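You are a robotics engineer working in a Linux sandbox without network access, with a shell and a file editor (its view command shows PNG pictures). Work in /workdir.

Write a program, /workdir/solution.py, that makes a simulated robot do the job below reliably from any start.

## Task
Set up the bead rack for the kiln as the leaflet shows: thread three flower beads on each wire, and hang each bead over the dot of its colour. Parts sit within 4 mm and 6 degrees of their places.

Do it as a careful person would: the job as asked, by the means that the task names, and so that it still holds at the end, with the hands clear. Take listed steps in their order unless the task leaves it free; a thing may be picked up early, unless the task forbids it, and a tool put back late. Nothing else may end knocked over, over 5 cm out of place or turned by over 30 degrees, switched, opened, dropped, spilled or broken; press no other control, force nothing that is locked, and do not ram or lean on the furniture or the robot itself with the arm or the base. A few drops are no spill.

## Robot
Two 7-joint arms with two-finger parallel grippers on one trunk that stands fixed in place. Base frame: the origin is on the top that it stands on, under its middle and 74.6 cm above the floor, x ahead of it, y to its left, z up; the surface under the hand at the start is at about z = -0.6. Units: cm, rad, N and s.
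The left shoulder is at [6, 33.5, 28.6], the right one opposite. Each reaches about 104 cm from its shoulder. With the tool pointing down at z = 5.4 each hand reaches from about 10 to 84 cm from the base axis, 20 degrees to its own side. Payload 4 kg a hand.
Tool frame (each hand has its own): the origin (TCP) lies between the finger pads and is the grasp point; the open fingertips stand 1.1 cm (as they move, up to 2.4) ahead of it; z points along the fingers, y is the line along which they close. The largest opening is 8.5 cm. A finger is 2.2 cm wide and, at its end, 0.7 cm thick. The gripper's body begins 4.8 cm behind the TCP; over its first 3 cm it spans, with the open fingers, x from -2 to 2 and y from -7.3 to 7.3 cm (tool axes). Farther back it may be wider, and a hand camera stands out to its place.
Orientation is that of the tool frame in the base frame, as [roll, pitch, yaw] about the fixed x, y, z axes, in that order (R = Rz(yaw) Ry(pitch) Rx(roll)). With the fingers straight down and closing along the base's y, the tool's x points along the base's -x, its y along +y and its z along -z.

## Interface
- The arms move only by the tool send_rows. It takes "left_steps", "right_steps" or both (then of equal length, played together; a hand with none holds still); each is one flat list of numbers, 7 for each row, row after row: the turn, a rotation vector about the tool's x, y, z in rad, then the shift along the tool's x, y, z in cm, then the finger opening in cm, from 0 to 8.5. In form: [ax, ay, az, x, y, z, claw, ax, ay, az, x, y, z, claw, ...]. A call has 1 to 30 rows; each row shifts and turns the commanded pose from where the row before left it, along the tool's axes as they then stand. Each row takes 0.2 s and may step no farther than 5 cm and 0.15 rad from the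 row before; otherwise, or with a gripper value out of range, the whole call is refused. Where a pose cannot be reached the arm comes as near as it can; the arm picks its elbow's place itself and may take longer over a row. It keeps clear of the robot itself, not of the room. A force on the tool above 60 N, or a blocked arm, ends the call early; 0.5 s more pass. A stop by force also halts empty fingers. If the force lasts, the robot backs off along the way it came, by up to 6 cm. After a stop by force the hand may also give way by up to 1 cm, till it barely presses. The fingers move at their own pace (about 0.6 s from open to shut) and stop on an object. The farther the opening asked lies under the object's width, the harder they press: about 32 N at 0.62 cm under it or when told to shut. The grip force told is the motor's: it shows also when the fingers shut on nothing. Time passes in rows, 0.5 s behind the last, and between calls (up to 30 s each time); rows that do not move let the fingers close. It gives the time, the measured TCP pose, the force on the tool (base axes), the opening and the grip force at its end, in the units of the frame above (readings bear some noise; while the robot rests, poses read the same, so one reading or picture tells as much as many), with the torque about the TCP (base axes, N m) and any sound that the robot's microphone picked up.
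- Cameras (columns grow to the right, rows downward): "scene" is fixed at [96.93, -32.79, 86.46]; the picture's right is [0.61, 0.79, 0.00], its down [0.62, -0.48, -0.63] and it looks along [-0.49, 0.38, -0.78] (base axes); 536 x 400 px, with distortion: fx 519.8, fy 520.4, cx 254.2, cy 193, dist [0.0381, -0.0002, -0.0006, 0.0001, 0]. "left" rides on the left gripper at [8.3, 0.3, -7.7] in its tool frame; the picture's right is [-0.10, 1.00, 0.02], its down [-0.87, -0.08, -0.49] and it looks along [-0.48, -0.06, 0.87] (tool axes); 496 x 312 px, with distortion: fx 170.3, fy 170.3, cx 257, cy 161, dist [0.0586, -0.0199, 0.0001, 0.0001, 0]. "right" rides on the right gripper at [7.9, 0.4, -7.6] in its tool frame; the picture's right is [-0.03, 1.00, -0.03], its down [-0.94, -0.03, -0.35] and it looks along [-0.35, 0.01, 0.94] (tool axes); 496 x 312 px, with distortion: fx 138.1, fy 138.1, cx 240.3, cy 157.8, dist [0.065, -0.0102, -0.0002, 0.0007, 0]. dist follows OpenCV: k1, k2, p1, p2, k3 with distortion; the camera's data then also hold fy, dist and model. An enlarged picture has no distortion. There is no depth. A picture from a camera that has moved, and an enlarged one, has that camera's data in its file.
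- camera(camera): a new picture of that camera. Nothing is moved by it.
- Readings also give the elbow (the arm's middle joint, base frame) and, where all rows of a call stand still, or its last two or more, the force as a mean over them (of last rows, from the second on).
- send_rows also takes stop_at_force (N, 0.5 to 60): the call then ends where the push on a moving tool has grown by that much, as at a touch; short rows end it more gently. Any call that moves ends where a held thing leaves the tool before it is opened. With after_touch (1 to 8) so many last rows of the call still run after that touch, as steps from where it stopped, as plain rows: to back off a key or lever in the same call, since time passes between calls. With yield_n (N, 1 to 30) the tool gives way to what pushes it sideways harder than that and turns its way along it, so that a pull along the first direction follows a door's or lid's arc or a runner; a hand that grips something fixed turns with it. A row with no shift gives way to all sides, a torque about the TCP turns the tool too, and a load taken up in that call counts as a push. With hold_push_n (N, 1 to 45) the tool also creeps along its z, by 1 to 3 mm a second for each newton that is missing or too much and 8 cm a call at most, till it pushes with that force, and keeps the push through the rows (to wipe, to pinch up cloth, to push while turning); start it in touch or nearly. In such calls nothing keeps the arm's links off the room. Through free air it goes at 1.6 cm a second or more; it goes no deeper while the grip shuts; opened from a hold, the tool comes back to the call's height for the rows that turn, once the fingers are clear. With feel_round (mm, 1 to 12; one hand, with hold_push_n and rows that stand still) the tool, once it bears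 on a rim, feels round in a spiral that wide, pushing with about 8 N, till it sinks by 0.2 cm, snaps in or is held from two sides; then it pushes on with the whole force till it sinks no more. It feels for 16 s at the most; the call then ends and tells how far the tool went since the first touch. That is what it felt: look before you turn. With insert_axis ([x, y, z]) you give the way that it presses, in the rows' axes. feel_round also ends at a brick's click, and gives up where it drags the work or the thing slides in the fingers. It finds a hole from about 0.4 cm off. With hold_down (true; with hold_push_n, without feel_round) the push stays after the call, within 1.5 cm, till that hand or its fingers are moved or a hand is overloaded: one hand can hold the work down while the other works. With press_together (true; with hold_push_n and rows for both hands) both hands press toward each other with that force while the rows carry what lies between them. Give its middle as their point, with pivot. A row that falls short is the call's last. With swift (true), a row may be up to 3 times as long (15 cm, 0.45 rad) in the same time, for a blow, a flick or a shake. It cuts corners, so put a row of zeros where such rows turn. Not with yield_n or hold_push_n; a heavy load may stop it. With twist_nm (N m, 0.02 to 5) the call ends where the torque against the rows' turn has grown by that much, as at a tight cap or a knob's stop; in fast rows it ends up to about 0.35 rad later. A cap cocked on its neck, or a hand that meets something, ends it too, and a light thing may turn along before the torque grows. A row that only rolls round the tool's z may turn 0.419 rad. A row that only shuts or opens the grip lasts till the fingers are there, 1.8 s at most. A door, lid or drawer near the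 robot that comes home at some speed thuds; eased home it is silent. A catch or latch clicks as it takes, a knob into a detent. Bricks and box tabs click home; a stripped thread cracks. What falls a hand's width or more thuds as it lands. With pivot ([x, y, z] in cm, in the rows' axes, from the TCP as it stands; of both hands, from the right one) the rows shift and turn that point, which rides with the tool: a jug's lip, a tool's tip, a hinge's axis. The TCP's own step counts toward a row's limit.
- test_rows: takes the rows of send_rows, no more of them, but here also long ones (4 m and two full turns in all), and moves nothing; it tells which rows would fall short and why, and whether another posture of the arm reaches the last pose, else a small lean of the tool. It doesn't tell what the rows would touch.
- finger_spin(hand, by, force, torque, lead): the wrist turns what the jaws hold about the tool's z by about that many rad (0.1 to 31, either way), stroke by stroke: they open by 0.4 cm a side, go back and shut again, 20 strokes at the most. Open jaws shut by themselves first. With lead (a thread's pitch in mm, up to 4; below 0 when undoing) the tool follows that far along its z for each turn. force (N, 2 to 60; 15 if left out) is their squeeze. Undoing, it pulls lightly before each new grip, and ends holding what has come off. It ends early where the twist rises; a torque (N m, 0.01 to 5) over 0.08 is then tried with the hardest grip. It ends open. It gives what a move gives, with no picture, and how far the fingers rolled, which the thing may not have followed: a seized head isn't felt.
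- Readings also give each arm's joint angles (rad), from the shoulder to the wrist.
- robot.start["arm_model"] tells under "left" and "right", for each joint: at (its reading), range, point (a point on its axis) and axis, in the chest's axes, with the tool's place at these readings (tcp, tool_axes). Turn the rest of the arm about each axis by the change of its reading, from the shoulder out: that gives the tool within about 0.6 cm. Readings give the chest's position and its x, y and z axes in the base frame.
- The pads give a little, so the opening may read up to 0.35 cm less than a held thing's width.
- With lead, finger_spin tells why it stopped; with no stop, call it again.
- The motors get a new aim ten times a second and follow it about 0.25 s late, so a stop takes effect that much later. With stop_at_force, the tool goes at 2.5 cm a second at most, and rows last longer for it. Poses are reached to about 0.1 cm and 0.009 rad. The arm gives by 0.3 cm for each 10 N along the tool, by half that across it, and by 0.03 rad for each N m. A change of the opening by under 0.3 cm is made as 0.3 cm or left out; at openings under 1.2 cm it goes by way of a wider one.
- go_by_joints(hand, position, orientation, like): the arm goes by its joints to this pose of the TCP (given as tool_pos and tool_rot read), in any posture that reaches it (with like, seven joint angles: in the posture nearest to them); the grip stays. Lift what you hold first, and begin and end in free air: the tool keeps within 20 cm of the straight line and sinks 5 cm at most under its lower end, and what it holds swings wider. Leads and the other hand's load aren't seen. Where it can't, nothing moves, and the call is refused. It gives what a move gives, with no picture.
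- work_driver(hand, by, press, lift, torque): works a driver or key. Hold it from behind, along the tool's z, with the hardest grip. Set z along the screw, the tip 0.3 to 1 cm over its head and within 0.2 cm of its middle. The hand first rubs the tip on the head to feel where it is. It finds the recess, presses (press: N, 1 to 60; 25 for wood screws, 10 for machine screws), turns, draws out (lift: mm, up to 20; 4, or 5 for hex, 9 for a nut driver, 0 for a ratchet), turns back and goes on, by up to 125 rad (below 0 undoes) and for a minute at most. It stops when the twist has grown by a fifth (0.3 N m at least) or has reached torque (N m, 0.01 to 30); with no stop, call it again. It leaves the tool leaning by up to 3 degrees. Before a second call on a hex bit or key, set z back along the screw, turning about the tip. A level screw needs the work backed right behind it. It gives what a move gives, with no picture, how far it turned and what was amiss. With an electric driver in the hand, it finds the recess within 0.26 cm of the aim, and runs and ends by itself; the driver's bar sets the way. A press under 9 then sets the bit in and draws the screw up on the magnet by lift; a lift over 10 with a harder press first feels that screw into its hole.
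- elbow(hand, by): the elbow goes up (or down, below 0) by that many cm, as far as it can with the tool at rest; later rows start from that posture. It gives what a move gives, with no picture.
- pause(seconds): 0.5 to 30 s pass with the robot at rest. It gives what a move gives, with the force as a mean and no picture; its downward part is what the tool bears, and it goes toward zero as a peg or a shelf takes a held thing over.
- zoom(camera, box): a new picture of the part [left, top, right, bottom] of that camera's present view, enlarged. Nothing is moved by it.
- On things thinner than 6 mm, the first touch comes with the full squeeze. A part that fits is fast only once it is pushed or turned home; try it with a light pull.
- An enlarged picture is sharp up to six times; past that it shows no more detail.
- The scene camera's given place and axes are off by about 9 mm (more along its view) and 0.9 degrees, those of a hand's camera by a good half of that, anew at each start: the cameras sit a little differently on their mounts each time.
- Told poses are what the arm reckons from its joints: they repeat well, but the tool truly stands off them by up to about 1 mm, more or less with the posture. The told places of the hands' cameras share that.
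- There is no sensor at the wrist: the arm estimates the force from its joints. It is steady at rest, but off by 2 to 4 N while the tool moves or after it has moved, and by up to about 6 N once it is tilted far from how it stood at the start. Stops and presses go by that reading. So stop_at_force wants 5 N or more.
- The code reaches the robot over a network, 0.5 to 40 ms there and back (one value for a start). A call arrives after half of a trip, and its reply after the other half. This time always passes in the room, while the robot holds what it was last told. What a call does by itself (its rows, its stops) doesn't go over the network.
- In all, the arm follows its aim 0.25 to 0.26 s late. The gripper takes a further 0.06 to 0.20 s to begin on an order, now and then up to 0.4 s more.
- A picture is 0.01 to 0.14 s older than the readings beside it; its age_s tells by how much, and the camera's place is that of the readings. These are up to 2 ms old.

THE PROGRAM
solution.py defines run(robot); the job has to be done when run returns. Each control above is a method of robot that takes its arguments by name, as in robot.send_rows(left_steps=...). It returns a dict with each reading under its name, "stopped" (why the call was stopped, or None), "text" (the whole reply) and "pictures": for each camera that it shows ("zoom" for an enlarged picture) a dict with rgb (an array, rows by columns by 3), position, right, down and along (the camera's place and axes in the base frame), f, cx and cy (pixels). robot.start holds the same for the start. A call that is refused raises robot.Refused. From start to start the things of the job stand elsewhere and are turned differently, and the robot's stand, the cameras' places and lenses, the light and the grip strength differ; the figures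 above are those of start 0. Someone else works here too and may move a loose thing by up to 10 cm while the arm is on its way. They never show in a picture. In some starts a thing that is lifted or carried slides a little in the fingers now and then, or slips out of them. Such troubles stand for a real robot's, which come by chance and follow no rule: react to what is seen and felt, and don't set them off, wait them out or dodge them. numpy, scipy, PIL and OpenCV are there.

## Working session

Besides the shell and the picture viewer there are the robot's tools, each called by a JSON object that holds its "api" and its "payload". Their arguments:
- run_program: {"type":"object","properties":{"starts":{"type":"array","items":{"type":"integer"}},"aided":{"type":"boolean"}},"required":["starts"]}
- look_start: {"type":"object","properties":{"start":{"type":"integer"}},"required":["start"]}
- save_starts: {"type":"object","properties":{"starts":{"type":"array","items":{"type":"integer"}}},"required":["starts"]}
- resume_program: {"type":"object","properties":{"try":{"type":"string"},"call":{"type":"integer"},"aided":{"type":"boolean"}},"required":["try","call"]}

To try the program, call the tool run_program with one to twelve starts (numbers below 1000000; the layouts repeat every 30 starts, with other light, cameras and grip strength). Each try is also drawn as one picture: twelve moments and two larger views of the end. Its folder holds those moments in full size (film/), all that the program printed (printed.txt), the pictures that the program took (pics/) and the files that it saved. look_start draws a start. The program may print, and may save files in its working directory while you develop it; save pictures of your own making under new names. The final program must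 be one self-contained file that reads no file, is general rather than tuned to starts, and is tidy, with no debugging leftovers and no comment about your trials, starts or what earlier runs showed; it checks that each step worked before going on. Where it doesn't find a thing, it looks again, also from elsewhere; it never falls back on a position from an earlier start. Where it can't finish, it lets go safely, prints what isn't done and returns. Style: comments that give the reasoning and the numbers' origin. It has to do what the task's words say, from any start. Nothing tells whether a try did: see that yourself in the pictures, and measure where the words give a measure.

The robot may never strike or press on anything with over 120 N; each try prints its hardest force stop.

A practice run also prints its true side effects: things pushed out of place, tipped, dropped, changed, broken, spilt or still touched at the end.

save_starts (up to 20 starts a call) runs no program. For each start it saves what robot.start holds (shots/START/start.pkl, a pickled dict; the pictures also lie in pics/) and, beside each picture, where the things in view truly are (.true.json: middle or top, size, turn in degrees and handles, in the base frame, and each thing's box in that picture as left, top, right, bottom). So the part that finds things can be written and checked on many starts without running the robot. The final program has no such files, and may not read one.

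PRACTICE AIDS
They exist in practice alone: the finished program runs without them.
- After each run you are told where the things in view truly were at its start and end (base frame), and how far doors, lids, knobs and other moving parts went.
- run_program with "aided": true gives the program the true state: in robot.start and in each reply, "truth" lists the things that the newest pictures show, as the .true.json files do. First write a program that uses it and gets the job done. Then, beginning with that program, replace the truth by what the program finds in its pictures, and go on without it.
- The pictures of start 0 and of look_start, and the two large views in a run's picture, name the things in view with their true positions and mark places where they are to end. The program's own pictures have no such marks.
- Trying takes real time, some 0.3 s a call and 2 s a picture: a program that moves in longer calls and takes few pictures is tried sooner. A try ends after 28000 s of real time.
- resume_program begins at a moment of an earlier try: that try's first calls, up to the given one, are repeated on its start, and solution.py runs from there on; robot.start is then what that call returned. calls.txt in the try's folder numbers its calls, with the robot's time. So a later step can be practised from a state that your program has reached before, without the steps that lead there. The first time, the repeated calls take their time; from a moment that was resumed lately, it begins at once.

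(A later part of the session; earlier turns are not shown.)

```bash
cd /workdir && cat src/10_base.py src/15_hand.py
```

```text
from contextlib import suppress
from heapq import heapify, heappop, heappush
from itertools import islice, product

import cv2
import numpy as np
from scipy.linalg import block_diag
from scipy.ndimage import shift
from scipy.optimize import least_squares
from scipy.spatial.transform import Rotation

# --- The kit, in cm at full size. All its parts share one scale (0.92 to 1), which is read off
# --- the spacing of the dots. Sizes are measured in rectified close-ups. Rack axes: u runs along
# --- the wires to the robot's left, v away from the robot, heights count from the board's top.
DOT_PITCH = np.array([4.6, 5.0])
DOT_RADIUS = 0.75
FOOT_HALF = np.array([10.5, 8.5])
FOOT_TOP = 1.6
RIM_HALF, RIM_TOP = np.array([1.4, 7.7]), 2.6       # the rims round the two slots
SLOT_U = 8.0
BOARD_MIDDLE = np.array([0.0, 2.5])
BOARD_HALF = np.array([42.0, 15.0])
BOARD_THICK = 1.2
PLATE_LONG, PLATE_HIGH, PLATE_THICK = 14.0, 6.6, 1.4
NOTCH_MOUTH, NOTCH_THROAT, NOTCH_DEEP = 1.6, 0.55, 1.2
WIRE_LONG, WIRE_RADIUS = 20.0, 0.19
WIRE_HUNG = FOOT_TOP + PLATE_HIGH - NOTCH_DEEP + WIRE_RADIUS
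REST_MIDDLE = np.array([27.0, -4.0])    # the two notched bars on the board that offer the wires
REST_BAR_U, REST_PITCH, REST_TOP, WIRE_RESTING = 7.2, 4.0, 2.6, 1.75
REST_BAR_HALF = np.array([0.6, 6.0])
BEAD_RADIUS, BEAD_VALLEY, BEAD_THICK = 1.45, 1.12, 1.4      # six petals: tips and valleys
BEAD_MOUTH, BEAD_BORE = 0.54, 0.4       # radii
BEAD_SAG = BEAD_BORE - WIRE_RADIUS      # a hanging bead's middle lies this far under the wire's
COLOURS = ("blue", "pink", "yellow")
# The leaflet, 42 cm wide, stands somewhere between robot and board and leans back.
LEAFLET_FRONT, LEAFLET_SPAN, LEAFLET_HIGH, LEAFLET_LEAN = -13.3, 36.0, 27.5, 0.53

# --- The robot.
ROW_SHIFT, ROW_TURN, ROWS_A_CALL = 4.5, 0.145, 30   # just inside the limits of send_rows
CLEAR_HEIGHT = 11.0     # above the board: whatever travels passes 2.5 cm over the finished rack
TOUCH_N = 7         # safely above the 2 to 4 N that the force reading errs by in motion
GRIP_ROOM = 0.6     # the gap round the fingers that is ample; a sixth of it will do at a pinch
SIDE_ROOM = 51      # for elbow and wrist, 5 cm thick: the bench may end at a wall 62 cm aside
UP = np.array([0.0, 0.0, 1.0])
LEVEL = np.eye(3)[:2]


class Setback(Exception):
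    """A step did not work; the job looks at things afresh and tries again."""


class NoWay(Setback):
    """A move was not begun, for want of reach or room."""


def unit(vector):
    return vector / np.maximum(np.linalg.norm(vector, axis=-1, keepdims=True), 1e-12)


def wrap(angle, period=2 * np.pi):
    return (angle + period / 2) % period - period / 2


def level(angle):
    """The level unit vector at this bearing."""
    return np.array([np.cos(angle), np.sin(angle), 0.0])


def bearing(vector):
    return np.arctan2(vector[1], vector[0])


def turn(rotation_vector):
    return cv2.Rodrigues(np.asarray(rotation_vector, float))[0]


def rotation(matrix):
    return Rotation.from_matrix(matrix).as_rotvec()


def swing(start, end):
    """The shortest rotation vector that takes one unit vector to another."""
    axis = np.cross(start, end)
    return unit(axis) * np.arctan2(np.linalg.norm(axis), start @ end)


def downward(heading, lean=0.0):
    """Tool axes with the fingers down and the camera's side (tool x) at the heading.
    A positive lean swings the fingers out towards that side, which lifts the camera."""
    x = level(heading)
    return np.column_stack([x, np.cross(-UP, x), -UP]) @ turn([0, lean, 0])


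def overhead(axes):
    """The way up that stays between the pads of a hand in this posture."""
    return unit(UP - axes[2, 1] * axes[:, 1])


def block(*spans, step=0.5):
    """Points that fill a box, given by its (low, high) or its one value along each axis."""
    lines = [np.linspace(np.min(span), np.max(span), int(np.ceil(np.ptp(span) / step)) + 1)
             for span in spans]
    return np.stack(np.meshgrid(*lines), axis=-1).reshape(-1, len(spans))


def circle(count):
    """Unit vectors round the x axis."""
    angles = np.arange(count) * 2 * np.pi / count
    return np.column_stack([0 * angles, np.cos(angles), np.sin(angles)])


def frame(axis, upward=UP):
    """Right-handed axes whose x is this one, and whose z points upward as far as it can."""
    y = unit(np.cross(upward, axis) + 1e-6 * np.cross([1, 0, 0], axis))
    return np.column_stack([axis, y, np.cross(axis, y)])


def fingertip(opening):
    """How far the fingertips stand ahead of the TCP. They swing on 5.7 cm links, from 2.37 cm
    when shut (felt by touch) to 1.1 cm when wide open."""
    sine = opening / 2 / 5.715 - 0.103
    return 2.37 + 5.715 * (np.sqrt(1 - sine ** 2) - 0.9947)


class Picture:
    """An enlarged picture, which is free of distortion, with its camera's corrected pose."""

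    def __init__(self, data, correction):
        self.rgb = data["rgb"]
        # Lightness, redness and yellowness. They are logarithmic, so shade shifts the first and
        # leaves the other two nearly alone; the 6 keeps the grain of dark places small.
        mix = np.float32([[0.3, 1, 0.5], [0.55, -1, 0.5], [0.15, 0, -1]])
        self.tones = np.log(blur(self.rgb.astype(np.float32), 0.7) + 6) @ mix
        self.focal, self.centre = data["f"], np.array([data["cx"], data["cy"]])
        self.told = told_pose(data)
        self.correct(correction)

    def correct(self, correction):
        self.eye, self.axes = corrected(*self.told, correction)
        return self

    def project(self, points):
        local = (points - self.eye) @ self.axes
        return local[..., :2] / np.maximum(local[..., 2:], 1e-3) * self.focal + self.centre

    def shows(self, points, margin=1):
        pixels = self.project(points)
        size = np.array(self.rgb.shape[1::-1])
        return np.all((pixels >= margin) & (pixels <= size - 1 - margin), axis=-1)

    def onto(self, point, height):
        """Where the line of sight through a point meets the level plane at this height."""
        ray = point - self.eye
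        return self.eye + ray * (height - self.eye[2]) / ray[..., 2:]

    def sample(self, image, points):
        """What an image of this picture's size holds at a grid of places."""
        pixels = self.project(points).astype(np.float32)
        return cv2.remap(image, pixels, None, cv2.INTER_LINEAR, borderMode=cv2.BORDER_REPLICATE)


def told_pose(data):
    axes = np.column_stack([data["right"], data["down"], data["along"]])
    return np.array(data["position"], float), Rotation.from_matrix(axes).as_matrix()


def corrected(eye, axes, correction):
    """A camera's pose after a shift and a turn in its own axes."""
    return eye + axes @ correction[:3], axes @ turn(correction[3:])


def sheet(middle, across, along, half_across, half_along, step):
    """A plane grid of places: columns run across, rows along."""
    a, b = (np.arange(-round(half / step), round(half / step) + 1) * step
            for half in (half_across, half_along))
    return middle + a[None, :, None] * across + b[:, None, None] * along


def blur(image, sigma):
    return cv2.GaussianBlur(image, (0, 0), sigma)


class Camera:
    """The fixed scene camera, and the base of a hand's camera."""

    def __init__(self, robot, name):
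        self.robot, self.name = robot, name
        self.lens = robot.start["pictures"][name]
        self.correction = np.zeros(6)

    def told(self):
        return told_pose(self.lens)

    def look(self, target, radius):
        """An enlarged picture of the ball round the target, at most the sharp six times."""
        eye, axes = corrected(*self.told(), self.correction)
        lens = self.lens
        height, width = lens["rgb"].shape[:2]
        local = (target - eye) @ axes
        rim = local + radius * unit(np.cross(local, [[1, 0, 0], [-1, 0, 0], [0, 1, 0], [0, -1, 0]]))
        pixels = rim[:, :2] / np.maximum(rim[:, 2:], 1) * lens["f"] + [lens["cx"], lens["cy"]]
        pixels = np.clip(pixels, 0, [width, height])
        size = np.array([width, height])
        half = size / 2 * max(1 / 6, *(np.ptp(pixels, axis=0) / size))
        middle = np.clip((pixels.min(0) + pixels.max(0)) / 2, half, size - half)
        box = [int(round(edge)) for edge in (*(middle - half), *(middle + half))]
        reply = self.robot.zoom(camera=self.name, box=box)
        return Picture(reply["pictures"]["zoom"], self.correction)


def hand_boxes(opening, closing):
    """The hand as boxes in tool axes (low and high corner), with what the fingers sweep as they
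    shut from one opening to the other. Sizes are from the data sheet and from side views."""
    tip, inner, outer = fingertip(closing), closing / 2, opening / 2
    finger = np.array([[[-1.1, inner, tip - 0.6], [1.1, outer + 0.7, tip]],
                       [[-1.1, inner, tip - 4.0], [1.1, outer + 1.45, tip - 0.6]],
                       [[-1.6, 0, -4.8], [1.6, outer + 3.4, tip - 4.0]]])       # knuckle
    mirrored = np.sort(finger * [1, -1, 1], axis=1)
    body = [[[-2, -7.3, -8.1], [2, 7.3, -4.8]],         # linkage
            [[-5.6, -4.8, -30], [9.9, 4.8, -8.0]]]      # wrist with the cameras
    return np.vstack([finger, mirrored, body])


def grip_boxes(opening, width):
    """The same, with the shaft through which a part of this width is lifted."""
    shaft = [[-width / 2, -0.4 * width, -4.8], [width / 2, 0.4 * width, fingertip(width) - 1.3]]
    return np.vstack([hand_boxes(opening, width), [shaft]])


class Hand(Camera):
    """One arm with its gripper and camera. Both hands share the dict of newest readings."""

    def __init__(self, robot, name, readings):
        super().__init__(robot, name)
        self.readings = readings
        self.asked = min(self.opening, 8.5)
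        self.load, self.load_width = [], 0.0    # the held part and those on it, in tool axes
        eye, axes = told_pose(self.lens)
        self.mount = (eye - self.pos) @ self.axes, self.axes.T @ axes
        self.model = {key: np.array(value) for key, value in robot.start["arm_model"][name].items()}
        tcp, _, points, joint_axes = self.links(self.joints)
        self.shoulder = np.r_[points[0, :2], points[1, 2]]
        self.length = np.linalg.norm(tcp - points[5])
        self.roll_sense = -np.sign(joint_axes[6] @ self.axes[:, 2])
        self.side = np.sign(self.shoulder[1])

    @property
    def pos(self):
        return np.array(self.readings[self.name + "_tool_pos"], float)

    @property
    def axes(self):
        return Rotation.from_euler("xyz", self.readings[self.name + "_tool_rot"]).as_matrix()

    @property
    def opening(self):
        return self.readings[self.name + "_opening"]

    @property
    def joints(self):
        return np.array(self.readings[self.name + "_joint angles"], float)

    def told(self):
        return self.pos + self.axes @ self.mount[0], self.axes @ self.mount[1]

    # --- What is held

    def hold(self, parts):
        """Notes that these parts, as they now stand, ride with the hand."""
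        pos, axes = self.pos, self.axes
        self.load = [part.posed((part.centre - pos) @ axes, axes.T @ part.axes) for part in parts]

    def held(self):
        pos, axes = self.pos, self.axes
        return [part.posed(pos + axes @ part.centre, axes @ part.axes) for part in self.load]

    def has_lost_load(self):
        return bool(self.load) and self.opening < 0.4 * self.load_width

    def pose_for(self, centre, axes):
        """The hand's pose that gives the held part this one."""
        own = axes @ self.load[0].axes.T
        return centre - own @ self.load[0].centre, own

    # --- Planning

    def links(self, joints):
        """The tool's pose, and a point on each joint's axis and that axis, at these angles."""
        model = self.model
        origin = np.array(self.readings["chest position"], float)
        axes = np.array(self.readings["chest axes"], float).T
        points, joint_axes = [], []
        for point, axis, change in zip(model["point"], model["axis"], joints - model["at"]):
            points.append(origin + axes @ point)
            joint_axes.append(axes @ axis)
            axes = axes @ turn(axis * change)
            origin = points[-1] - axes @ point
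        return (origin + axes @ model["tcp"], axes @ model["tool_axes"].T,
                np.array(points), np.array(joint_axes))

    def posture(self, pos, axes):
        """The tool's lean (a rotation vector) and heading, and the bearing of the wrist from the
        shoulder. The last joint stands at about heading less bearing, and ends at 3.05 rad."""
        lean = swing(-UP, axes[:, 2])
        outward = bearing(pos - self.length * axes[:, 2] - self.shoulder)
        return lean, outward + wrap(bearing(turn(-lean) @ axes[:, 0]) - outward), outward

    def reaches(self, pos, axes):
        """A quick first test. From shoulder to wrist the arm spans 24.3 to 73.5 cm."""
        _, heading, outward = self.posture(pos, axes)
        span = np.linalg.norm(pos - self.length * axes[:, 2] - self.shoulder)
        return 26 < span < 72 and abs(heading - outward) < 2.7

    def path(self, poses, pace=1.0):
        """One pose for each row on the way through these. The heading turns the way round that
        the last joint allows."""
        pos = self.pos
        lean, heading, outward = self.posture(pos, self.axes)
        wound = outward + self.roll_sense * self.joints[6]
        heading = wound + wrap(heading - wound)
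        path = []
        for goal, goal_axes in poses:
            goal_lean, goal_heading, _ = self.posture(goal, goal_axes)
            angle = np.linalg.norm(goal_lean - lean) + abs(goal_heading - heading)
            count = int(max(np.linalg.norm(goal - pos) / ROW_SHIFT / pace, angle / ROW_TURN)) + 1
            for share in np.arange(1, count + 1) / count:
                path.append((pos + share * (goal - pos),
                             turn(lean + share * (goal_lean - lean))
                             @ downward(heading + share * (goal_heading - heading))))
            pos, lean, heading = goal, goal_lean, goal_heading
        return path

    def rows(self, path):
        before = [(self.pos, self.axes), *path]
        return [[*rotation(axes.T @ goal_axes), *((goal - pos) @ axes), self.asked]
                for (pos, axes), (goal, goal_axes) in zip(before, path)]

    def steps(self, rows):
        return {self.name + "_steps": [float(number) for row in rows for number in row]}

    def nearer(self, joints, pos, axes, lift=False):
        """One step of the joints towards a pose, by the arm's own rule: it changes them as little
        as it can. Also gives the joints' places, and how far the elbow stands out of the upright
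        plane through shoulder and wrist. Lifting the elbow brings that down to 4 cm."""
        tcp, tool_axes, points, joint_axes = self.links(joints)
        lever = np.hstack([np.cross(joint_axes, tcp - points) / 100, joint_axes]).T
        miss = np.r_[(pos - tcp) / 100, rotation(axes @ tool_axes.T)]
        normal = unit(np.cross(UP, points[5] - self.shoulder))
        swivel = (points[3] - self.shoulder) @ normal
        if lift:
            sway = np.cross(joint_axes, points[3] - points) @ normal * (np.arange(7) < 3)
            lever = np.vstack([lever, sway / 100])
            miss = np.r_[miss, (np.clip(swivel, -4, 4) - swivel) / 100]
        change = lever.T @ np.linalg.solve(lever @ lever.T + 1e-5 * np.eye(len(miss)), miss)
        return joints + change / max(1, np.abs(change).max() / 0.3), points, abs(swivel)

    def rehearse(self, path):
        """Cuts a path into legs between which the elbow has to be lifted, for nothing else keeps
        it off the walls. Also tells whether the arm has room and its joints have range."""
        joints, legs, fits = self.joints, [[]], True
        low, high = self.model["range"].T
        low, high = np.minimum(low + 0.03, joints - 0.01), np.maximum(high - 0.03, joints + 0.01)
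        _, points, swivel = self.nearer(joints, self.pos, self.axes)
        room = np.maximum(self.side * points[:, 1] + 1, SIDE_ROOM)
        for pose in path:
            if swivel > 12 or swivel > 6 and self.side * points[3, 1] > SIDE_ROOM - 6:
                legs.append([])
                resting = self.links(joints)[:2]
                for _ in range(10):
                    joints = self.nearer(joints, *resting, lift=True)[0]
            for _ in range(2):
                joints, points, swivel = self.nearer(joints, *pose)
            legs[-1].append(pose)
            fits &= np.all((low < joints) & (joints < high) & (self.side * points[:, 1] < room))
        return legs, fits

    def can_follow(self, path):
        if not self.rehearse(path)[1]:
            return False
        # The robot knows best where it would meet itself; it takes longer rows for that.
        stride = len(path) // ROWS_A_CALL + 1
        reply = self.robot.test_rows(**self.steps(self.rows(path[::-stride][::-1])))
        return "fall short" not in reply["text"]

    # --- Moving

    def send(self, rows, **options):
        """Plays rows, and tells why they were stopped, if they were."""
        for first in range(0, len(rows), ROWS_A_CALL):
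            reply = self.robot.send_rows(**self.steps(rows[first:first + ROWS_A_CALL]), **options)
            self.readings.update(reply)
            if self.has_lost_load():
                raise Setback(f"a part slipped out of the {self.name} hand")
            if "out of reach" in reply["text"]:
                raise Setback(f"the {self.name} hand could not reach")
            if reply["stopped"]:
                return reply["stopped"]
        return None

    def follow(self, poses, pace=1.0):
        for index, leg in enumerate(self.rehearse(self.path(poses, pace))[0]):
            if index:
                with suppress(self.robot.Refused):
                    self.readings.update(self.robot.elbow(hand=self.name, by=20))
            stopped = self.send(self.rows(leg))
            if stopped or leg and np.linalg.norm(self.pos - leg[-1][0]) > 1.0:
                raise Setback(f"the {self.name} hand did not get there ({stopped or 'fell short'})")

    def settle(self, pos, axes):
        """Moves end 1 mm off, at times 2 mm; this makes the worse ones good."""
        for _ in range(3):
            askew = np.linalg.norm(rotation(self.axes.T @ axes))
            if np.linalg.norm(self.pos - pos) > 0.13 or askew > 0.012:
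                self.follow([(pos, axes)])

    def feel(self, way, step=0.3):
        """Creeps this far, and tells how much of it was left undone by a touch."""
        goal = self.pos + way
        path = self.path([(goal, self.axes)], step / ROW_SHIFT)
        touched = self.send(self.rows(path), stop_at_force=TOUCH_N)
        return (goal - self.pos) @ unit(way) if touched else 0.0

    def move_by(self, way, pace=1.0):
        self.follow([(self.pos + way, self.axes)], pace)

    def grip(self, opening):
        """Sets the fingers, and gives the opening that they came to."""
        self.asked = float(np.clip(opening, 0, 8.5))
        self.send([[0, 0, 0, 0, 0, 0, self.asked]])
        return self.opening

    def straighten(self):
        """With the tool at rest and the camera outward, brings the elbow over the line from
        shoulder to wrist. From there every joint has room either way."""
        if self.joints[1] < 0 or abs(self.joints[2]) > 0.6:
            facing = self.model["axis"][0, 2] * bearing(self.pos - self.shoulder)
            with suppress(self.robot.Refused):      # then the rehearsals work round the posture
                self.readings.update(self.robot.go_by_joints(
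                    hand=self.name, position=self.pos.tolist(),
                    orientation=list(self.readings[self.name + "_tool_rot"]),
                    like=[float(facing), 0.3, 0, 1.5, 0, 1.3, 0]))
```

```bash
cd /workdir && cat src/20_foot.py
```

```text
class Rack:
    """The rack's axes and scale. The origin is on the board's top under the foot's middle."""

    def __init__(self, origin, angle, scale):
        self.origin, self.angle, self.scale = np.array(origin, float), angle, scale
        self.u, self.v = level(angle), level(angle - np.pi / 2)

    def place(self, points):
        """The base-frame places of full-size rack coordinates."""
        return self.origin + self.scale * (points @ np.array([self.u, self.v, UP]))

    def at(self, u, v, height=0.0):
        return self.place(np.array([u, v, height]))

    def local(self, points):
        return (points - self.origin) @ np.column_stack([self.u, self.v, UP]) / self.scale

    def dots(self):
        """The nine dots, row by row from the robot outward, each row along u."""
        return np.array([self.at(*(DOT_PITCH * [column, row]), FOOT_TOP)
                         for row in (-1, 0, 1) for column in (-1, 0, 1)])


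class Palette:
    """The three colours as the dots show them in this light."""

    def __init__(self, dot_hues):
        # Blue is the least red of the three, and yellow is far yellower than pink.
        redness, yellowness = dot_hues.T
        middle = (yellowness.max() + np.median(yellowness)) / 2
        names = np.where(redness < (redness.min() + np.median(redness)) / 2, "blue",
                         np.where(yellowness > middle, "yellow", "pink"))
        self.pattern = names.reshape(3, 3).tolist()
        hues = {name: np.median(dot_hues[names == name], axis=0) for name in COLOURS}
        # The mix of the three that has the hue of white flecks and of steel.
        self.grey = np.float32(0.42 * hues["blue"] + 0.33 * hues["pink"] + 0.25 * hues["yellow"])
        self.tints = {name: self.tint(hue) for name, hue in hues.items()}

    def tint(self, hue):
        """Hue counted from grey. Shade and grain change yellowness 2.5 times as much as redness."""
        return np.float32(hue - self.grey) * np.float32([1, 0.4])

    def unlike(self, tones, colour):
        """How far hues lie from a bead's: under 1 on the bead, mostly over 1.3 on wood.
        Beads are a trace less red than their dots, and at least 0.6 times as strong in colour."""
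        own = self.tints[colour]
        tint, way = self.tint(tones[..., 1:]), unit(own - np.float32([0.035, 0]))
        pale = np.maximum(0.6 * np.linalg.norm(own) - tint @ way, 0)
        return np.hypot(tint @ np.float32([-way[1], way[0]]), pale) / 0.06

    def likeness(self, tones, stuff):
        """An image in which things of this stuff are brighter than all that is round them."""
        if stuff == "wood":     # a plate's top has less shade than the board below
            return 6 * tones[..., 0]
        if stuff == "steel":    # dark and without colour
            return -1.5 * tones[..., 0] - 6 * np.linalg.norm(self.tint(tones[..., 1:]), axis=-1)
        # A bench can have a bead's very hue, but it is darker.
        return tones[..., 0] - 2 * np.tanh(self.unlike(tones, stuff) ** 2 / 2.5)


def round_spots(picture, middle, half, step):
    """The dot-sized round spots on the level plane through the middle, each as a row of
    x, y, its two pixel coordinates, redness and yellowness."""
    grid = sheet(middle, level(0), level(np.pi / 2), half, half, step)
    hue = blur(picture.sample(picture.tones, grid)[..., 1:].copy(), 0.04 / step + 0.5)
    # A median over 4 cm is the wood's hue, as a dot covers a tenth of that square.
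    width = int(2 / step) * 2 + 1
    levels = np.clip(hue * 70 + 90, 0, 255).astype(np.uint8)
    wood = np.dstack([cv2.medianBlur(levels[..., i].copy(), width) for i in (0, 1)])
    contrast = np.linalg.norm(hue - (wood - np.float32(89.5)) / 70, axis=2)
    peak = cv2.dilate(blur(contrast, 0.15 / step), np.ones((width // 3, width // 3)))
    # The palest dot, the pink one, stands out by 0.4; its edge is where half of that is left.
    mask = (contrast > peak / 2) & (peak > 0.17) & picture.shows(grid)
    count, labels, stats, _ = cv2.connectedComponentsWithStats(mask.astype(np.uint8))
    spots = []
    for label in range(1, count):
        if not 0.5 < stats[label, 4] * step ** 2 / (np.pi * DOT_RADIUS ** 2) < 1.5:
            continue
        inside = labels == label
        points = grid[inside]
        narrow, wide = np.sqrt(np.linalg.eigvalsh(np.cov(points[:, :2].T)))
        filled = len(points) * step ** 2 / (4 * np.pi * narrow * wide + 1e-9)
        if narrow > (0.9 - step) * wide and filled > 0.96 and picture.shows(points, 3).all():
            place = points.mean(0)
            spots.append([*place[:2], *picture.project(place), *np.median(hue[inside], axis=0)])
    return np.reshape(spots, (-1, 6))


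def find_dots(picture, middle, half, step, least=7):
    """The rack whose grid of dots the picture shows, and the spot of each dot seen, by number."""
    spots = round_spots(picture, middle, half, step)
    seen = spots[:, 0] + 1j * spots[:, 1]       # as complex numbers, a product scales and turns
    pattern = Rack(np.zeros(3), 0, 1).dots() @ [1, 1j, 0]
    best = None
    for first, second in zip(*np.nonzero(np.abs(np.abs(seen[:, None] - seen) - 4.5) < 0.7)):
        for anchor in pattern[[0, 1, 3, 4, 6, 7]]:
            factor = (seen[second] - seen[first]) / DOT_PITCH[0]
            gaps = np.abs((seen[first] + (pattern - anchor) * factor)[:, None] - seen)
            dots = np.flatnonzero(gaps.min(1) < 1.0)
            if len(dots) < least or factor.imag < 0:
                continue
            matches = gaps.argmin(1)[dots]
            terms = np.column_stack([pattern[dots], np.ones(len(dots))])
            fit = np.linalg.lstsq(terms, seen[matches], rcond=None)[0]
            # The two pitches differ, so the grid fits worse when turned by a right angle.
            merit = len(dots) - 10 * np.abs(terms @ fit - seen[matches]).mean()
            if best is None or merit > best[0]:
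                best = merit, fit, dict(zip(dots, spots[matches]))
    if best is None:
        return None, {}
    _, (factor, centre), found = best
    origin = [centre.real, centre.imag, middle[2] - FOOT_TOP * abs(factor)]
    return Rack(origin, np.angle(factor), abs(factor)), found


def adjust(rack, sightings, heights):
    """Fits the rack and each camera's correction to the dots as seen in several pictures.

    sightings: for each camera a list of (picture, spots by dot). heights: the foot's top as each
    hand felt it. An arm may be off by 1 mm, so each gets that much play in where it sees the foot.
    """
    sightings = {camera: [seen for seen in own if seen[1]] for camera, own in sightings.items()}
    cameras = list(sightings)
    top = np.mean(list(heights.values()))

    def rack_of(values):
        return Rack([*values[:2], top - FOOT_TOP * values[3]], *values[2:4])

    def misfit(values):
        dots, terms = rack_of(values).dots(), []
        for camera, own in zip(cameras, values[4:].reshape(-1, 8)):
            shifted = dots + [*own[6:], heights.get(camera, top) - top]
            for picture, spots in sightings[camera]:
                seen = np.array(list(spots.values()))[:, 2:4]
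                miss = picture.correct(own[:6]).project(shifted[list(spots)]) - seen
                terms.append(miss.ravel() / picture.focal / 0.0015)     # good to 1.5 mrad
            terms.append(own / [0.7, 0.7, 0.7, 0.012, 0.012, 0.012, 0.05, 0.05])    # as specified
        return np.concatenate(terms)

    start = np.r_[rack.origin[:2], rack.angle, rack.scale, np.zeros(8 * len(cameras))]
    values = least_squares(misfit, start, loss="soft_l1", x_scale="jac").x
    for camera, own in zip(cameras, values[4:].reshape(-1, 8)):
        camera.correction = own[:6]
    return rack_of(values)
```

```bash
cd /workdir && cat src/30_things.py
```

```text
class Part:
    """A loose part. Its x axis runs along a plate or wire, and through a bead's hole.

    A part is measured by laying pairs of probes across the edges that a camera would see, and
    seeking the pose in which most pairs have the part's stuff on their inner side only.
    """

    AXIS = np.array([1.0, 0.0, 0.0])
    landmark = [0, 0, 0]    # the middle of what is measured
    either_way = 0.0        # what an edge counts for when it is brighter outside

    def __init__(self, stuff, scale, centre, axes):
        self.stuff, self.scale, self.centre, self.axes = stuff, scale, centre, axes
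        self.match = 0.0

    @property
    def axis(self):
        return self.axes[:, 0]

    @property
    def found(self):
        return self.match > self.sure

    def at(self, points):
        return self.centre + self.scale * np.asarray(points, float) @ self.axes.T

    def posed(self, centre, axes=None):
        return type(self)(self.stuff, self.scale, centre, self.axes if axes is None else axes)

    def coincides(self, other, within=1.0):
        """Whether two sightings can only be of one part."""
        gap = (other.centre - self.centre) * [1, 1, 0.5]
        return other.stuff == self.stuff and np.linalg.norm(gap) < within

    def play(self):
        """The shifts and turns by which a measured part may still be off, or have been nudged."""
        return 0.8 * self.axes.T[:2], 0.06 * self.axes.T[2]

    def settled(self, floor, pictures, palette):
        """The part as it would come to rest, where that is surer than its measured pose."""
        return self

    def fitted(self, pictures, palette, shifts, turns=()):
        """The part in the pose that matches the pictures best. It may lie off the present one by
        any share of each shift and of each turn (a rotation vector), either way."""
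        images = [palette.likeness(picture.tones, self.stuff) for picture in pictures]
        freedom = block_diag(np.reshape(shifts, (-1, 3)), np.reshape(turns, (-1, 3)))
        travel = np.linalg.norm(freedom * np.repeat([1, self.reach], 3), axis=1)

        def poses(shares):
            change = np.atleast_2d(shares) @ freedom
            return (self.centre + change[:, :3],
                    Rotation.from_rotvec(change[:, 3:]).as_matrix() @ self.axes)

        def match(shares, gap):
            centres, axes = poses(shares)
            total, count = 0, 0
            for picture, image in zip(pictures, images):
                eyes = (picture.eye - centres)[:, None] @ axes / self.scale
                *pair, weight = self.probes(eyes, gap)
                inner, outer = (centres[:, None] + self.scale * side @ axes.transpose(0, 2, 1)
                                for side in pair)
                step = np.tanh(2 * (picture.sample(image, inner) - picture.sample(image, outer)))
                step += (1 + self.either_way) * np.maximum(-step, 0) * bool(self.either_way)
                seen = picture.shows(outer)
                total += np.sum(step * weight * seen, axis=1)
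                count += np.sum(weight * np.where(seen, 1, 0.3), axis=1)
            return total / count

        # Differential evolution, with the probes closing in on the edges as it settles.
        random = np.random.default_rng(0)
        trials = np.vstack([0 * travel, random.uniform(-1, 1, (300 * len(travel), len(travel)))])
        for gap in np.geomspace(0.4, 0.05, 30):
            # Where the pictures leave it open, the present pose is preferred.
            best = trials[np.argsort(0.02 * np.sum(trials ** 2, 1) - match(trials, gap))[:20]]
            a, b, c = best[random.integers(20, size=(3, 100))]
            jitter = random.normal(size=a.shape) * np.minimum(0.2 * gap / travel, 0.3)
            trials = np.vstack([best, np.clip(a + 0.7 * (b - c) + jitter, -1, 1)])
        found = self.posed(*(each[0] for each in poses(np.median(best, axis=0))))
        found.match = match(np.median(best, axis=0), 0.15)[0]
        return found


class Bead(Part):
    name, reach, sure, sure_close = "bead", BEAD_RADIUS, 0.62, 0.45

    @property
    def flat(self):
        return abs(self.axis[2]) > np.cos(0.3)      # the axis is measured to 0.2 rad

    def doubt(self):
        return np.diag([1.6, 1.6, 2.0]), 1.6 * self.axes.T[1:]

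    def play(self):
        return 0.8 * LEVEL, []

    def outline(self):
        return self.centre + 2.5 * np.vstack([LEVEL, -LEVEL])

    def settled(self, floor, pictures, palette):
        # A bead may overhang an edge, so the level next above counts as well.
        for height in floor + self.scale * (BEAD_THICK / 2 + np.array([0, BOARD_THICK])):
            if self.flat and abs(self.centre[2] - height) < 0.55:
                lying = self.posed(np.r_[self.centre[:2], height], frame(UP))
                return lying.fitted(pictures, palette, 0.4 * LEVEL)
        return self

    def probes(self, eyes, gap):
        """The outline of a drum with rounded edges, which the petals fill to 0.4 mm but for the
        narrow cuts between them, and the mouth of the hole."""
        rounding, radius, half = 0.35, BEAD_RADIUS, 0.66
        sight = unit(eyes)
        facing = sight[..., :1]
        near = np.where(facing < 0, -1, 1)
        spokes = circle(32)
        out = near * unit(np.cross(np.cross(self.AXIS, spokes), sight))
        rim = ((radius - rounding) * spokes + rounding * out
               + (half - rounding) * np.tanh(50 * out[..., :1]) * self.AXIS)
        flank = unit(np.cross(self.AXIS, sight)) * np.repeat([[-1], [1]], 4, axis=0)
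        side = radius * flank + np.tile([-0.36, -0.12, 0.12, 0.36], 2)[:, None] * self.AXIS
        mouth = BEAD_MOUTH * spokes + near * BEAD_THICK / 2 * self.AXIS
        # The wall between mouth and valleys is only 6 mm wide.
        inner = [rim - gap * out, side - gap * flank, mouth + min(gap, 0.3) * spokes]
        outer = [rim + gap * out, side + gap * flank, mouth - min(gap, 0.3) * spokes]
        square = np.abs(facing[:, 0])
        weight = np.repeat(np.hstack([square ** 0, np.sqrt(1 - square ** 2), square]),
                           [32, 8, 32], axis=1)
        return np.concatenate(inner, 1), np.concatenate(outer, 1), weight

    def body(self):
        return self.at(np.vstack([BEAD_RADIUS * circle(16) + x * self.AXIS for x in (-0.6, 0.6)]))


class Wire(Part):
    name, reach, sure, sure_close = "wire", WIRE_LONG / 2, 0.45, 0.25
    shown_from = -9.6

    def doubt(self):
        """Along its z, the line of sight, it may be anywhere from the bench to the rack's top."""
        return self.axes.T * [[4], [0.7], [6]], self.axes.T[1:] * [[0.6], [0.05]]

    def coincides(self, other, within=1.0):
        along, *aside = (other.centre - self.centre) @ self.axes
        return other.stuff == self.stuff and np.linalg.norm([along / 4, *aside]) < within

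    def settled(self, floor, pictures, palette):
        lying = floor + WIRE_RADIUS * self.scale
        if self.centre[2] < lying + 0.3:
            return self.posed(np.r_[self.centre[:2], lying], frame(level(bearing(self.axis))))
        return self.posed(self.centre, frame(self.axis))

    def beads_on(self, pictures, palette):
        """The beads that the pictures show on this wire."""
        guesses = [Bead(colour, self.scale, self.at([0, 0, -BEAD_SAG]), self.axes)
                   for colour in COLOURS]
        beads = [bead.fitted(pictures, palette, self.axes.T[:2] * [[9], [0.3]]) for bead in guesses]
        return [bead for bead in beads if bead.found]

    def outline(self):
        return self.at(block((-11, 11), 0, 0, step=5.5))

    def along(self, part):
        """How far along the wire a part is, from its middle."""
        return (part.centre - self.centre) @ self.axis

    def carries(self, bead):
        aside = bead.centre - self.centre - self.along(bead) * self.axis
        return (np.linalg.norm(aside) < 0.7 and abs(self.along(bead)) < self.reach
                and abs(bead.axis @ self.axis) > 0.7)

    def hinders(self, bead):
        """By how much it is in the way of fingers round a loose bead, which reach out 3.3 cm."""
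        along, aside, _ = (bead.centre - self.centre) @ frame(self.axis)
        return max(0, 3.3 - np.hypot(max(abs(along) - self.reach * self.scale, 0), aside))

    def reversed(self):
        return self.posed(self.centre, self.axes * [-1, -1, 1])

    def probes(self, eyes, gap):
        """The flanks and the ends, which are half balls."""
        line = np.linspace(self.shown_from, 9.6, 25)[:, None] * self.AXIS
        flank = unit(np.cross(self.AXIS, eyes))
        way = np.repeat([[-1], [1]], 3, axis=0) * self.AXIS
        balls = (WIRE_LONG / 2 - WIRE_RADIUS) * way
        sight = unit(eyes - balls)
        onward = unit(np.cross(np.cross(sight, way), sight))
        out = np.hstack([flank * np.repeat([[-1], [1]], 25, axis=0),
                         unit(onward + flank * np.tile([-0.5, 0, 0.5], 2)[:, None])])
        core = np.vstack([line, line, balls])
        weight = np.repeat([1, 2], [50, 6]) * (core[:, 0] > self.shown_from - 1)
        return core + max(WIRE_RADIUS - gap, 0) * out, core + (WIRE_RADIUS + gap) * out, weight

    def body(self):
        return self.at(block((-10, 10), (-WIRE_RADIUS, WIRE_RADIUS), WIRE_RADIUS))


class Tip(Wire):
    """A wire of which only the front third shows, ahead of fingers and beads."""

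    shown_from, sure = 3.5, 0.7
    either_way = 0.8        # it gleams, and is seen against the dark bench


class Plate(Part):
    """Its z axis points to the notched edge."""

    name, reach, sure, sure_close = "plate", PLATE_LONG / 2, 0.75, 0.45
    landmark = [0, 0, PLATE_HIGH / 2]
    either_way = 0.5        # the hand's shadow can make it darker than the board

    def doubt(self):
        return np.diag([1.4, 1.4, 2.0]), 0.12 * self.axes.T[1:]

    def outline(self):
        return self.at(block((-8, 8), 0, PLATE_HIGH / 2, step=4))

    def probes(self, eyes, gap):
        """The four lands of the notched edge, its ends, and the dark throats of the notches."""
        top, half = PLATE_HIGH / 2, PLATE_THICK / 2
        lands = np.r_[1.1:4:0.7, 6.1, 6.7]
        inner, outer = [], []
        for side in (-1, 1):
            for x in np.r_[lands, -lands]:
                inner.append([x, side * (half - gap), top])
                outer.append([x, side * (half + gap), top])
            for y in (-0.4, 0, 0.4):
                inner.append([side * (PLATE_LONG / 2 - gap), y, top])
                outer.append([side * (PLATE_LONG / 2 + gap), y, top])
                for x in np.array([-1, 0, 1]) * DOT_PITCH[1]:
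                    inner.append([x + side * (NOTCH_THROAT / 2 + gap), y, top - 0.65])
                    outer.append([x + side * max(NOTCH_THROAT / 2 - gap, 0), y, top - 0.65])
        return np.array(inner), np.array(outer), 1.0

    def body(self):
        return self.at(block((-7, 7), (-0.7, 0.7), (-3.3, 3.3), step=0.7))


class FallenPlate(Plate):
    """A plate on its face. Its z axis points up from that, and its y axis to the notched edge."""

    landmark = [0, 0, PLATE_THICK / 2]
    either_way = 0.0

    def doubt(self):
        return np.diag([1.6, 1.6, 2.0]), self.axes.T * [[0.5], [0.25], [0.15]]

    def outline(self):
        return self.at(block((-8, 8), (-4, 4), 0, step=8))

    def probes(self, eyes, gap):
        """The outline of the upper face. Only the notches tell which way round it lies."""
        end, top = PLATE_LONG / 2, PLATE_HIGH / 2
        edges = []      # a point of the outline, and the way out from it
        for side in (-1, 1):
            edges += [[side * x, y, 0, np.sign(y)] for x in (1.3, 2.5, 3.7, 6.4) for y in (-top, top)]
            edges += [[side * end, y, side, 0] for y in np.linspace(-2.8, 2.8, 5)]
            for x in np.array([-1, 0, 1]) * DOT_PITCH[1]:
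                edges += [[x + side * (NOTCH_MOUTH + NOTCH_THROAT) / 4, top - 0.33, -0.8 * side, 0.6],
                          [x + side * NOTCH_THROAT / 2, top - 0.9, -side, 0]]
        points, out = np.insert(np.hsplit(np.array(edges), 2), 2, 0, axis=2)
        return points + self.landmark - gap * out, points + self.landmark + gap * out, 1.0

    def body(self):
        return self.at(block((-7, 7), (-3.3, 3.3), (-0.7, 0.7), step=0.7))


def disc(radius):
    return cv2.getStructuringElement(cv2.MORPH_ELLIPSE, (2 * round(radius) + 1,) * 2)


def peaks(strength, least, apart):
    """The indices of a map's peaks, strongest first."""
    strength = strength.copy()
    while strength.max() > least:
        index = np.unravel_index(strength.argmax(), strength.shape)
        yield index
        cv2.circle(strength, (int(index[1]), int(index[0])), round(apart), 0, -1)


def bench(rack, height, step):
    """A level grid over all that lies between the leaflet and the bench's front edge."""
    return sheet(rack.at(0, 2.5, height), rack.u, rack.v, 58, 23, step)


def spot_beads(pictures, palette, board, rack):
    """Bead-sized patches of bead colour, the most distinct first."""
    step = 0.125
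    grid = bench(board, 0.4, step)       # midway between beads on the board and beside it
    beads = []
    for colour in COLOURS:
        strength = np.zeros(grid.shape[:2], np.float32)
        for picture in pictures:
            seen = picture.shows(grid).astype(np.uint8)
            left, top, width, height = cv2.boundingRect(seen)
            if min(width, height) < 3 / step:
                continue
            window = np.s_[top:top + height, left:left + width]
            tones = picture.sample(picture.tones, grid[window])
            image = blur(palette.likeness(tones, colour), 1)
            coloured = np.float32(palette.unlike(blur(tones, 1), colour) < 1.1) * seen[window]
            for place in picture.onto(rack.dots(), grid[0, 0, 2]):
                coloured[np.linalg.norm(grid[window] - place, axis=2) < 1.2 * DOT_RADIUS] = 0
            # Fill the hole, then drop what is thinner than a bead that stands on its rim.
            image = cv2.morphologyEx(image, cv2.MORPH_CLOSE, disc(0.6 / step))
            image = cv2.morphologyEx(image, cv2.MORPH_OPEN, disc(0.4 / step))
            around = np.sort([shift(image, spoke[1:] * 2.1 / step, order=0, mode="nearest")
                              for spoke in circle(12)], axis=0)[-3]
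            kernel = np.float32(disc(1.3 / step))
            filled = cv2.filter2D(coloured, -1, kernel / kernel.sum())
            own = np.tanh(image - around) * filled * (filled > 0.35) * seen[window]
            strength[window] = np.maximum(strength[window], blur(own, 0.25 / step))
        for index in peaks(strength, 0.2, 2.2 / step):
            beads.append(Bead(colour, rack.scale, grid[index], frame(UP)))
            beads[-1].match = strength[index]
    return sorted(beads, key=lambda bead: -bead.match)


def spot_level(model, pictures, palette, board, width):
    """Parts that lie level at about the model's height, the most distinct first. The model's
    probes, turned every way, are slid over a plan view that keeps details of about this width."""
    step, half = 0.125, 88
    grid = bench(board, board.local(model.at(model.landmark))[2], step)
    total, count = np.zeros((2, *grid.shape[:2]), np.float32)
    for picture in pictures:
        image = picture.sample(palette.likeness(picture.tones, model.stuff), grid)
        seen = picture.shows(grid)
        total += seen * np.tanh(3 * (blur(image, 0.8) - blur(image, 0.7 * width / step)))
        count += seen
    image = total / np.maximum(count, 1)
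    pair = [model.at(side).reshape(-1, 3) - model.centre
            for side in model.probes(np.array([[1000 * UP]]), 0.25)[:2]]
    spins, scores = [turn(angle * UP) for angle in np.arange(0, 2 * np.pi, 0.05)], []
    for spin in spins:
        kernel = np.zeros((2 * half + 1,) * 2, np.float32)
        for points, sign in zip(pair, (1, -1)):
            cells = np.rint(np.array([board.v, board.u]) @ spin @ points.T / step).astype(int)
            np.add.at(kernel, tuple(cells + half), sign / len(points) / 2)
        scores.append(cv2.filter2D(image, -1, kernel))
    strength, best = np.max(scores, axis=0), np.argmax(scores, axis=0)
    parts = []
    for index in islice(peaks(strength, 0.25, 2.5 / step), 10):
        part = model.posed(np.r_[grid[index][:2], model.centre[2]], spins[best[index]] @ model.axes)
        if not any(part.coincides(other, 2) for other in parts):
            parts.append(part.fitted(pictures, palette, part.axes.T[:2] * [[2], [0.5]], 0.06 * UP))
    return sorted(parts, key=lambda part: -part.match)


def spot_plates(pictures, palette, board, rack):
    for kind, height in ((Plate, PLATE_HIGH / 2), (FallenPlate, PLATE_THICK)):
        model = kind("wood", board.scale, board.at(0, 0, height), np.eye(3))
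        yield from (plate for plate in spot_level(model, pictures, palette, board, PLATE_THICK)
                    if plate.match > 0.6)


def spot_wires(pictures, palette, board, rack):
    model = Wire("steel", board.scale, board.at(0, 0, WIRE_RESTING), np.eye(3))
    return [wire.posed(wire.centre, frame(wire.axis, pictures[0].eye - wire.centre))
            for wire in spot_level(model, pictures, palette, board, 2 * WIRE_RADIUS) if wire.found]
```

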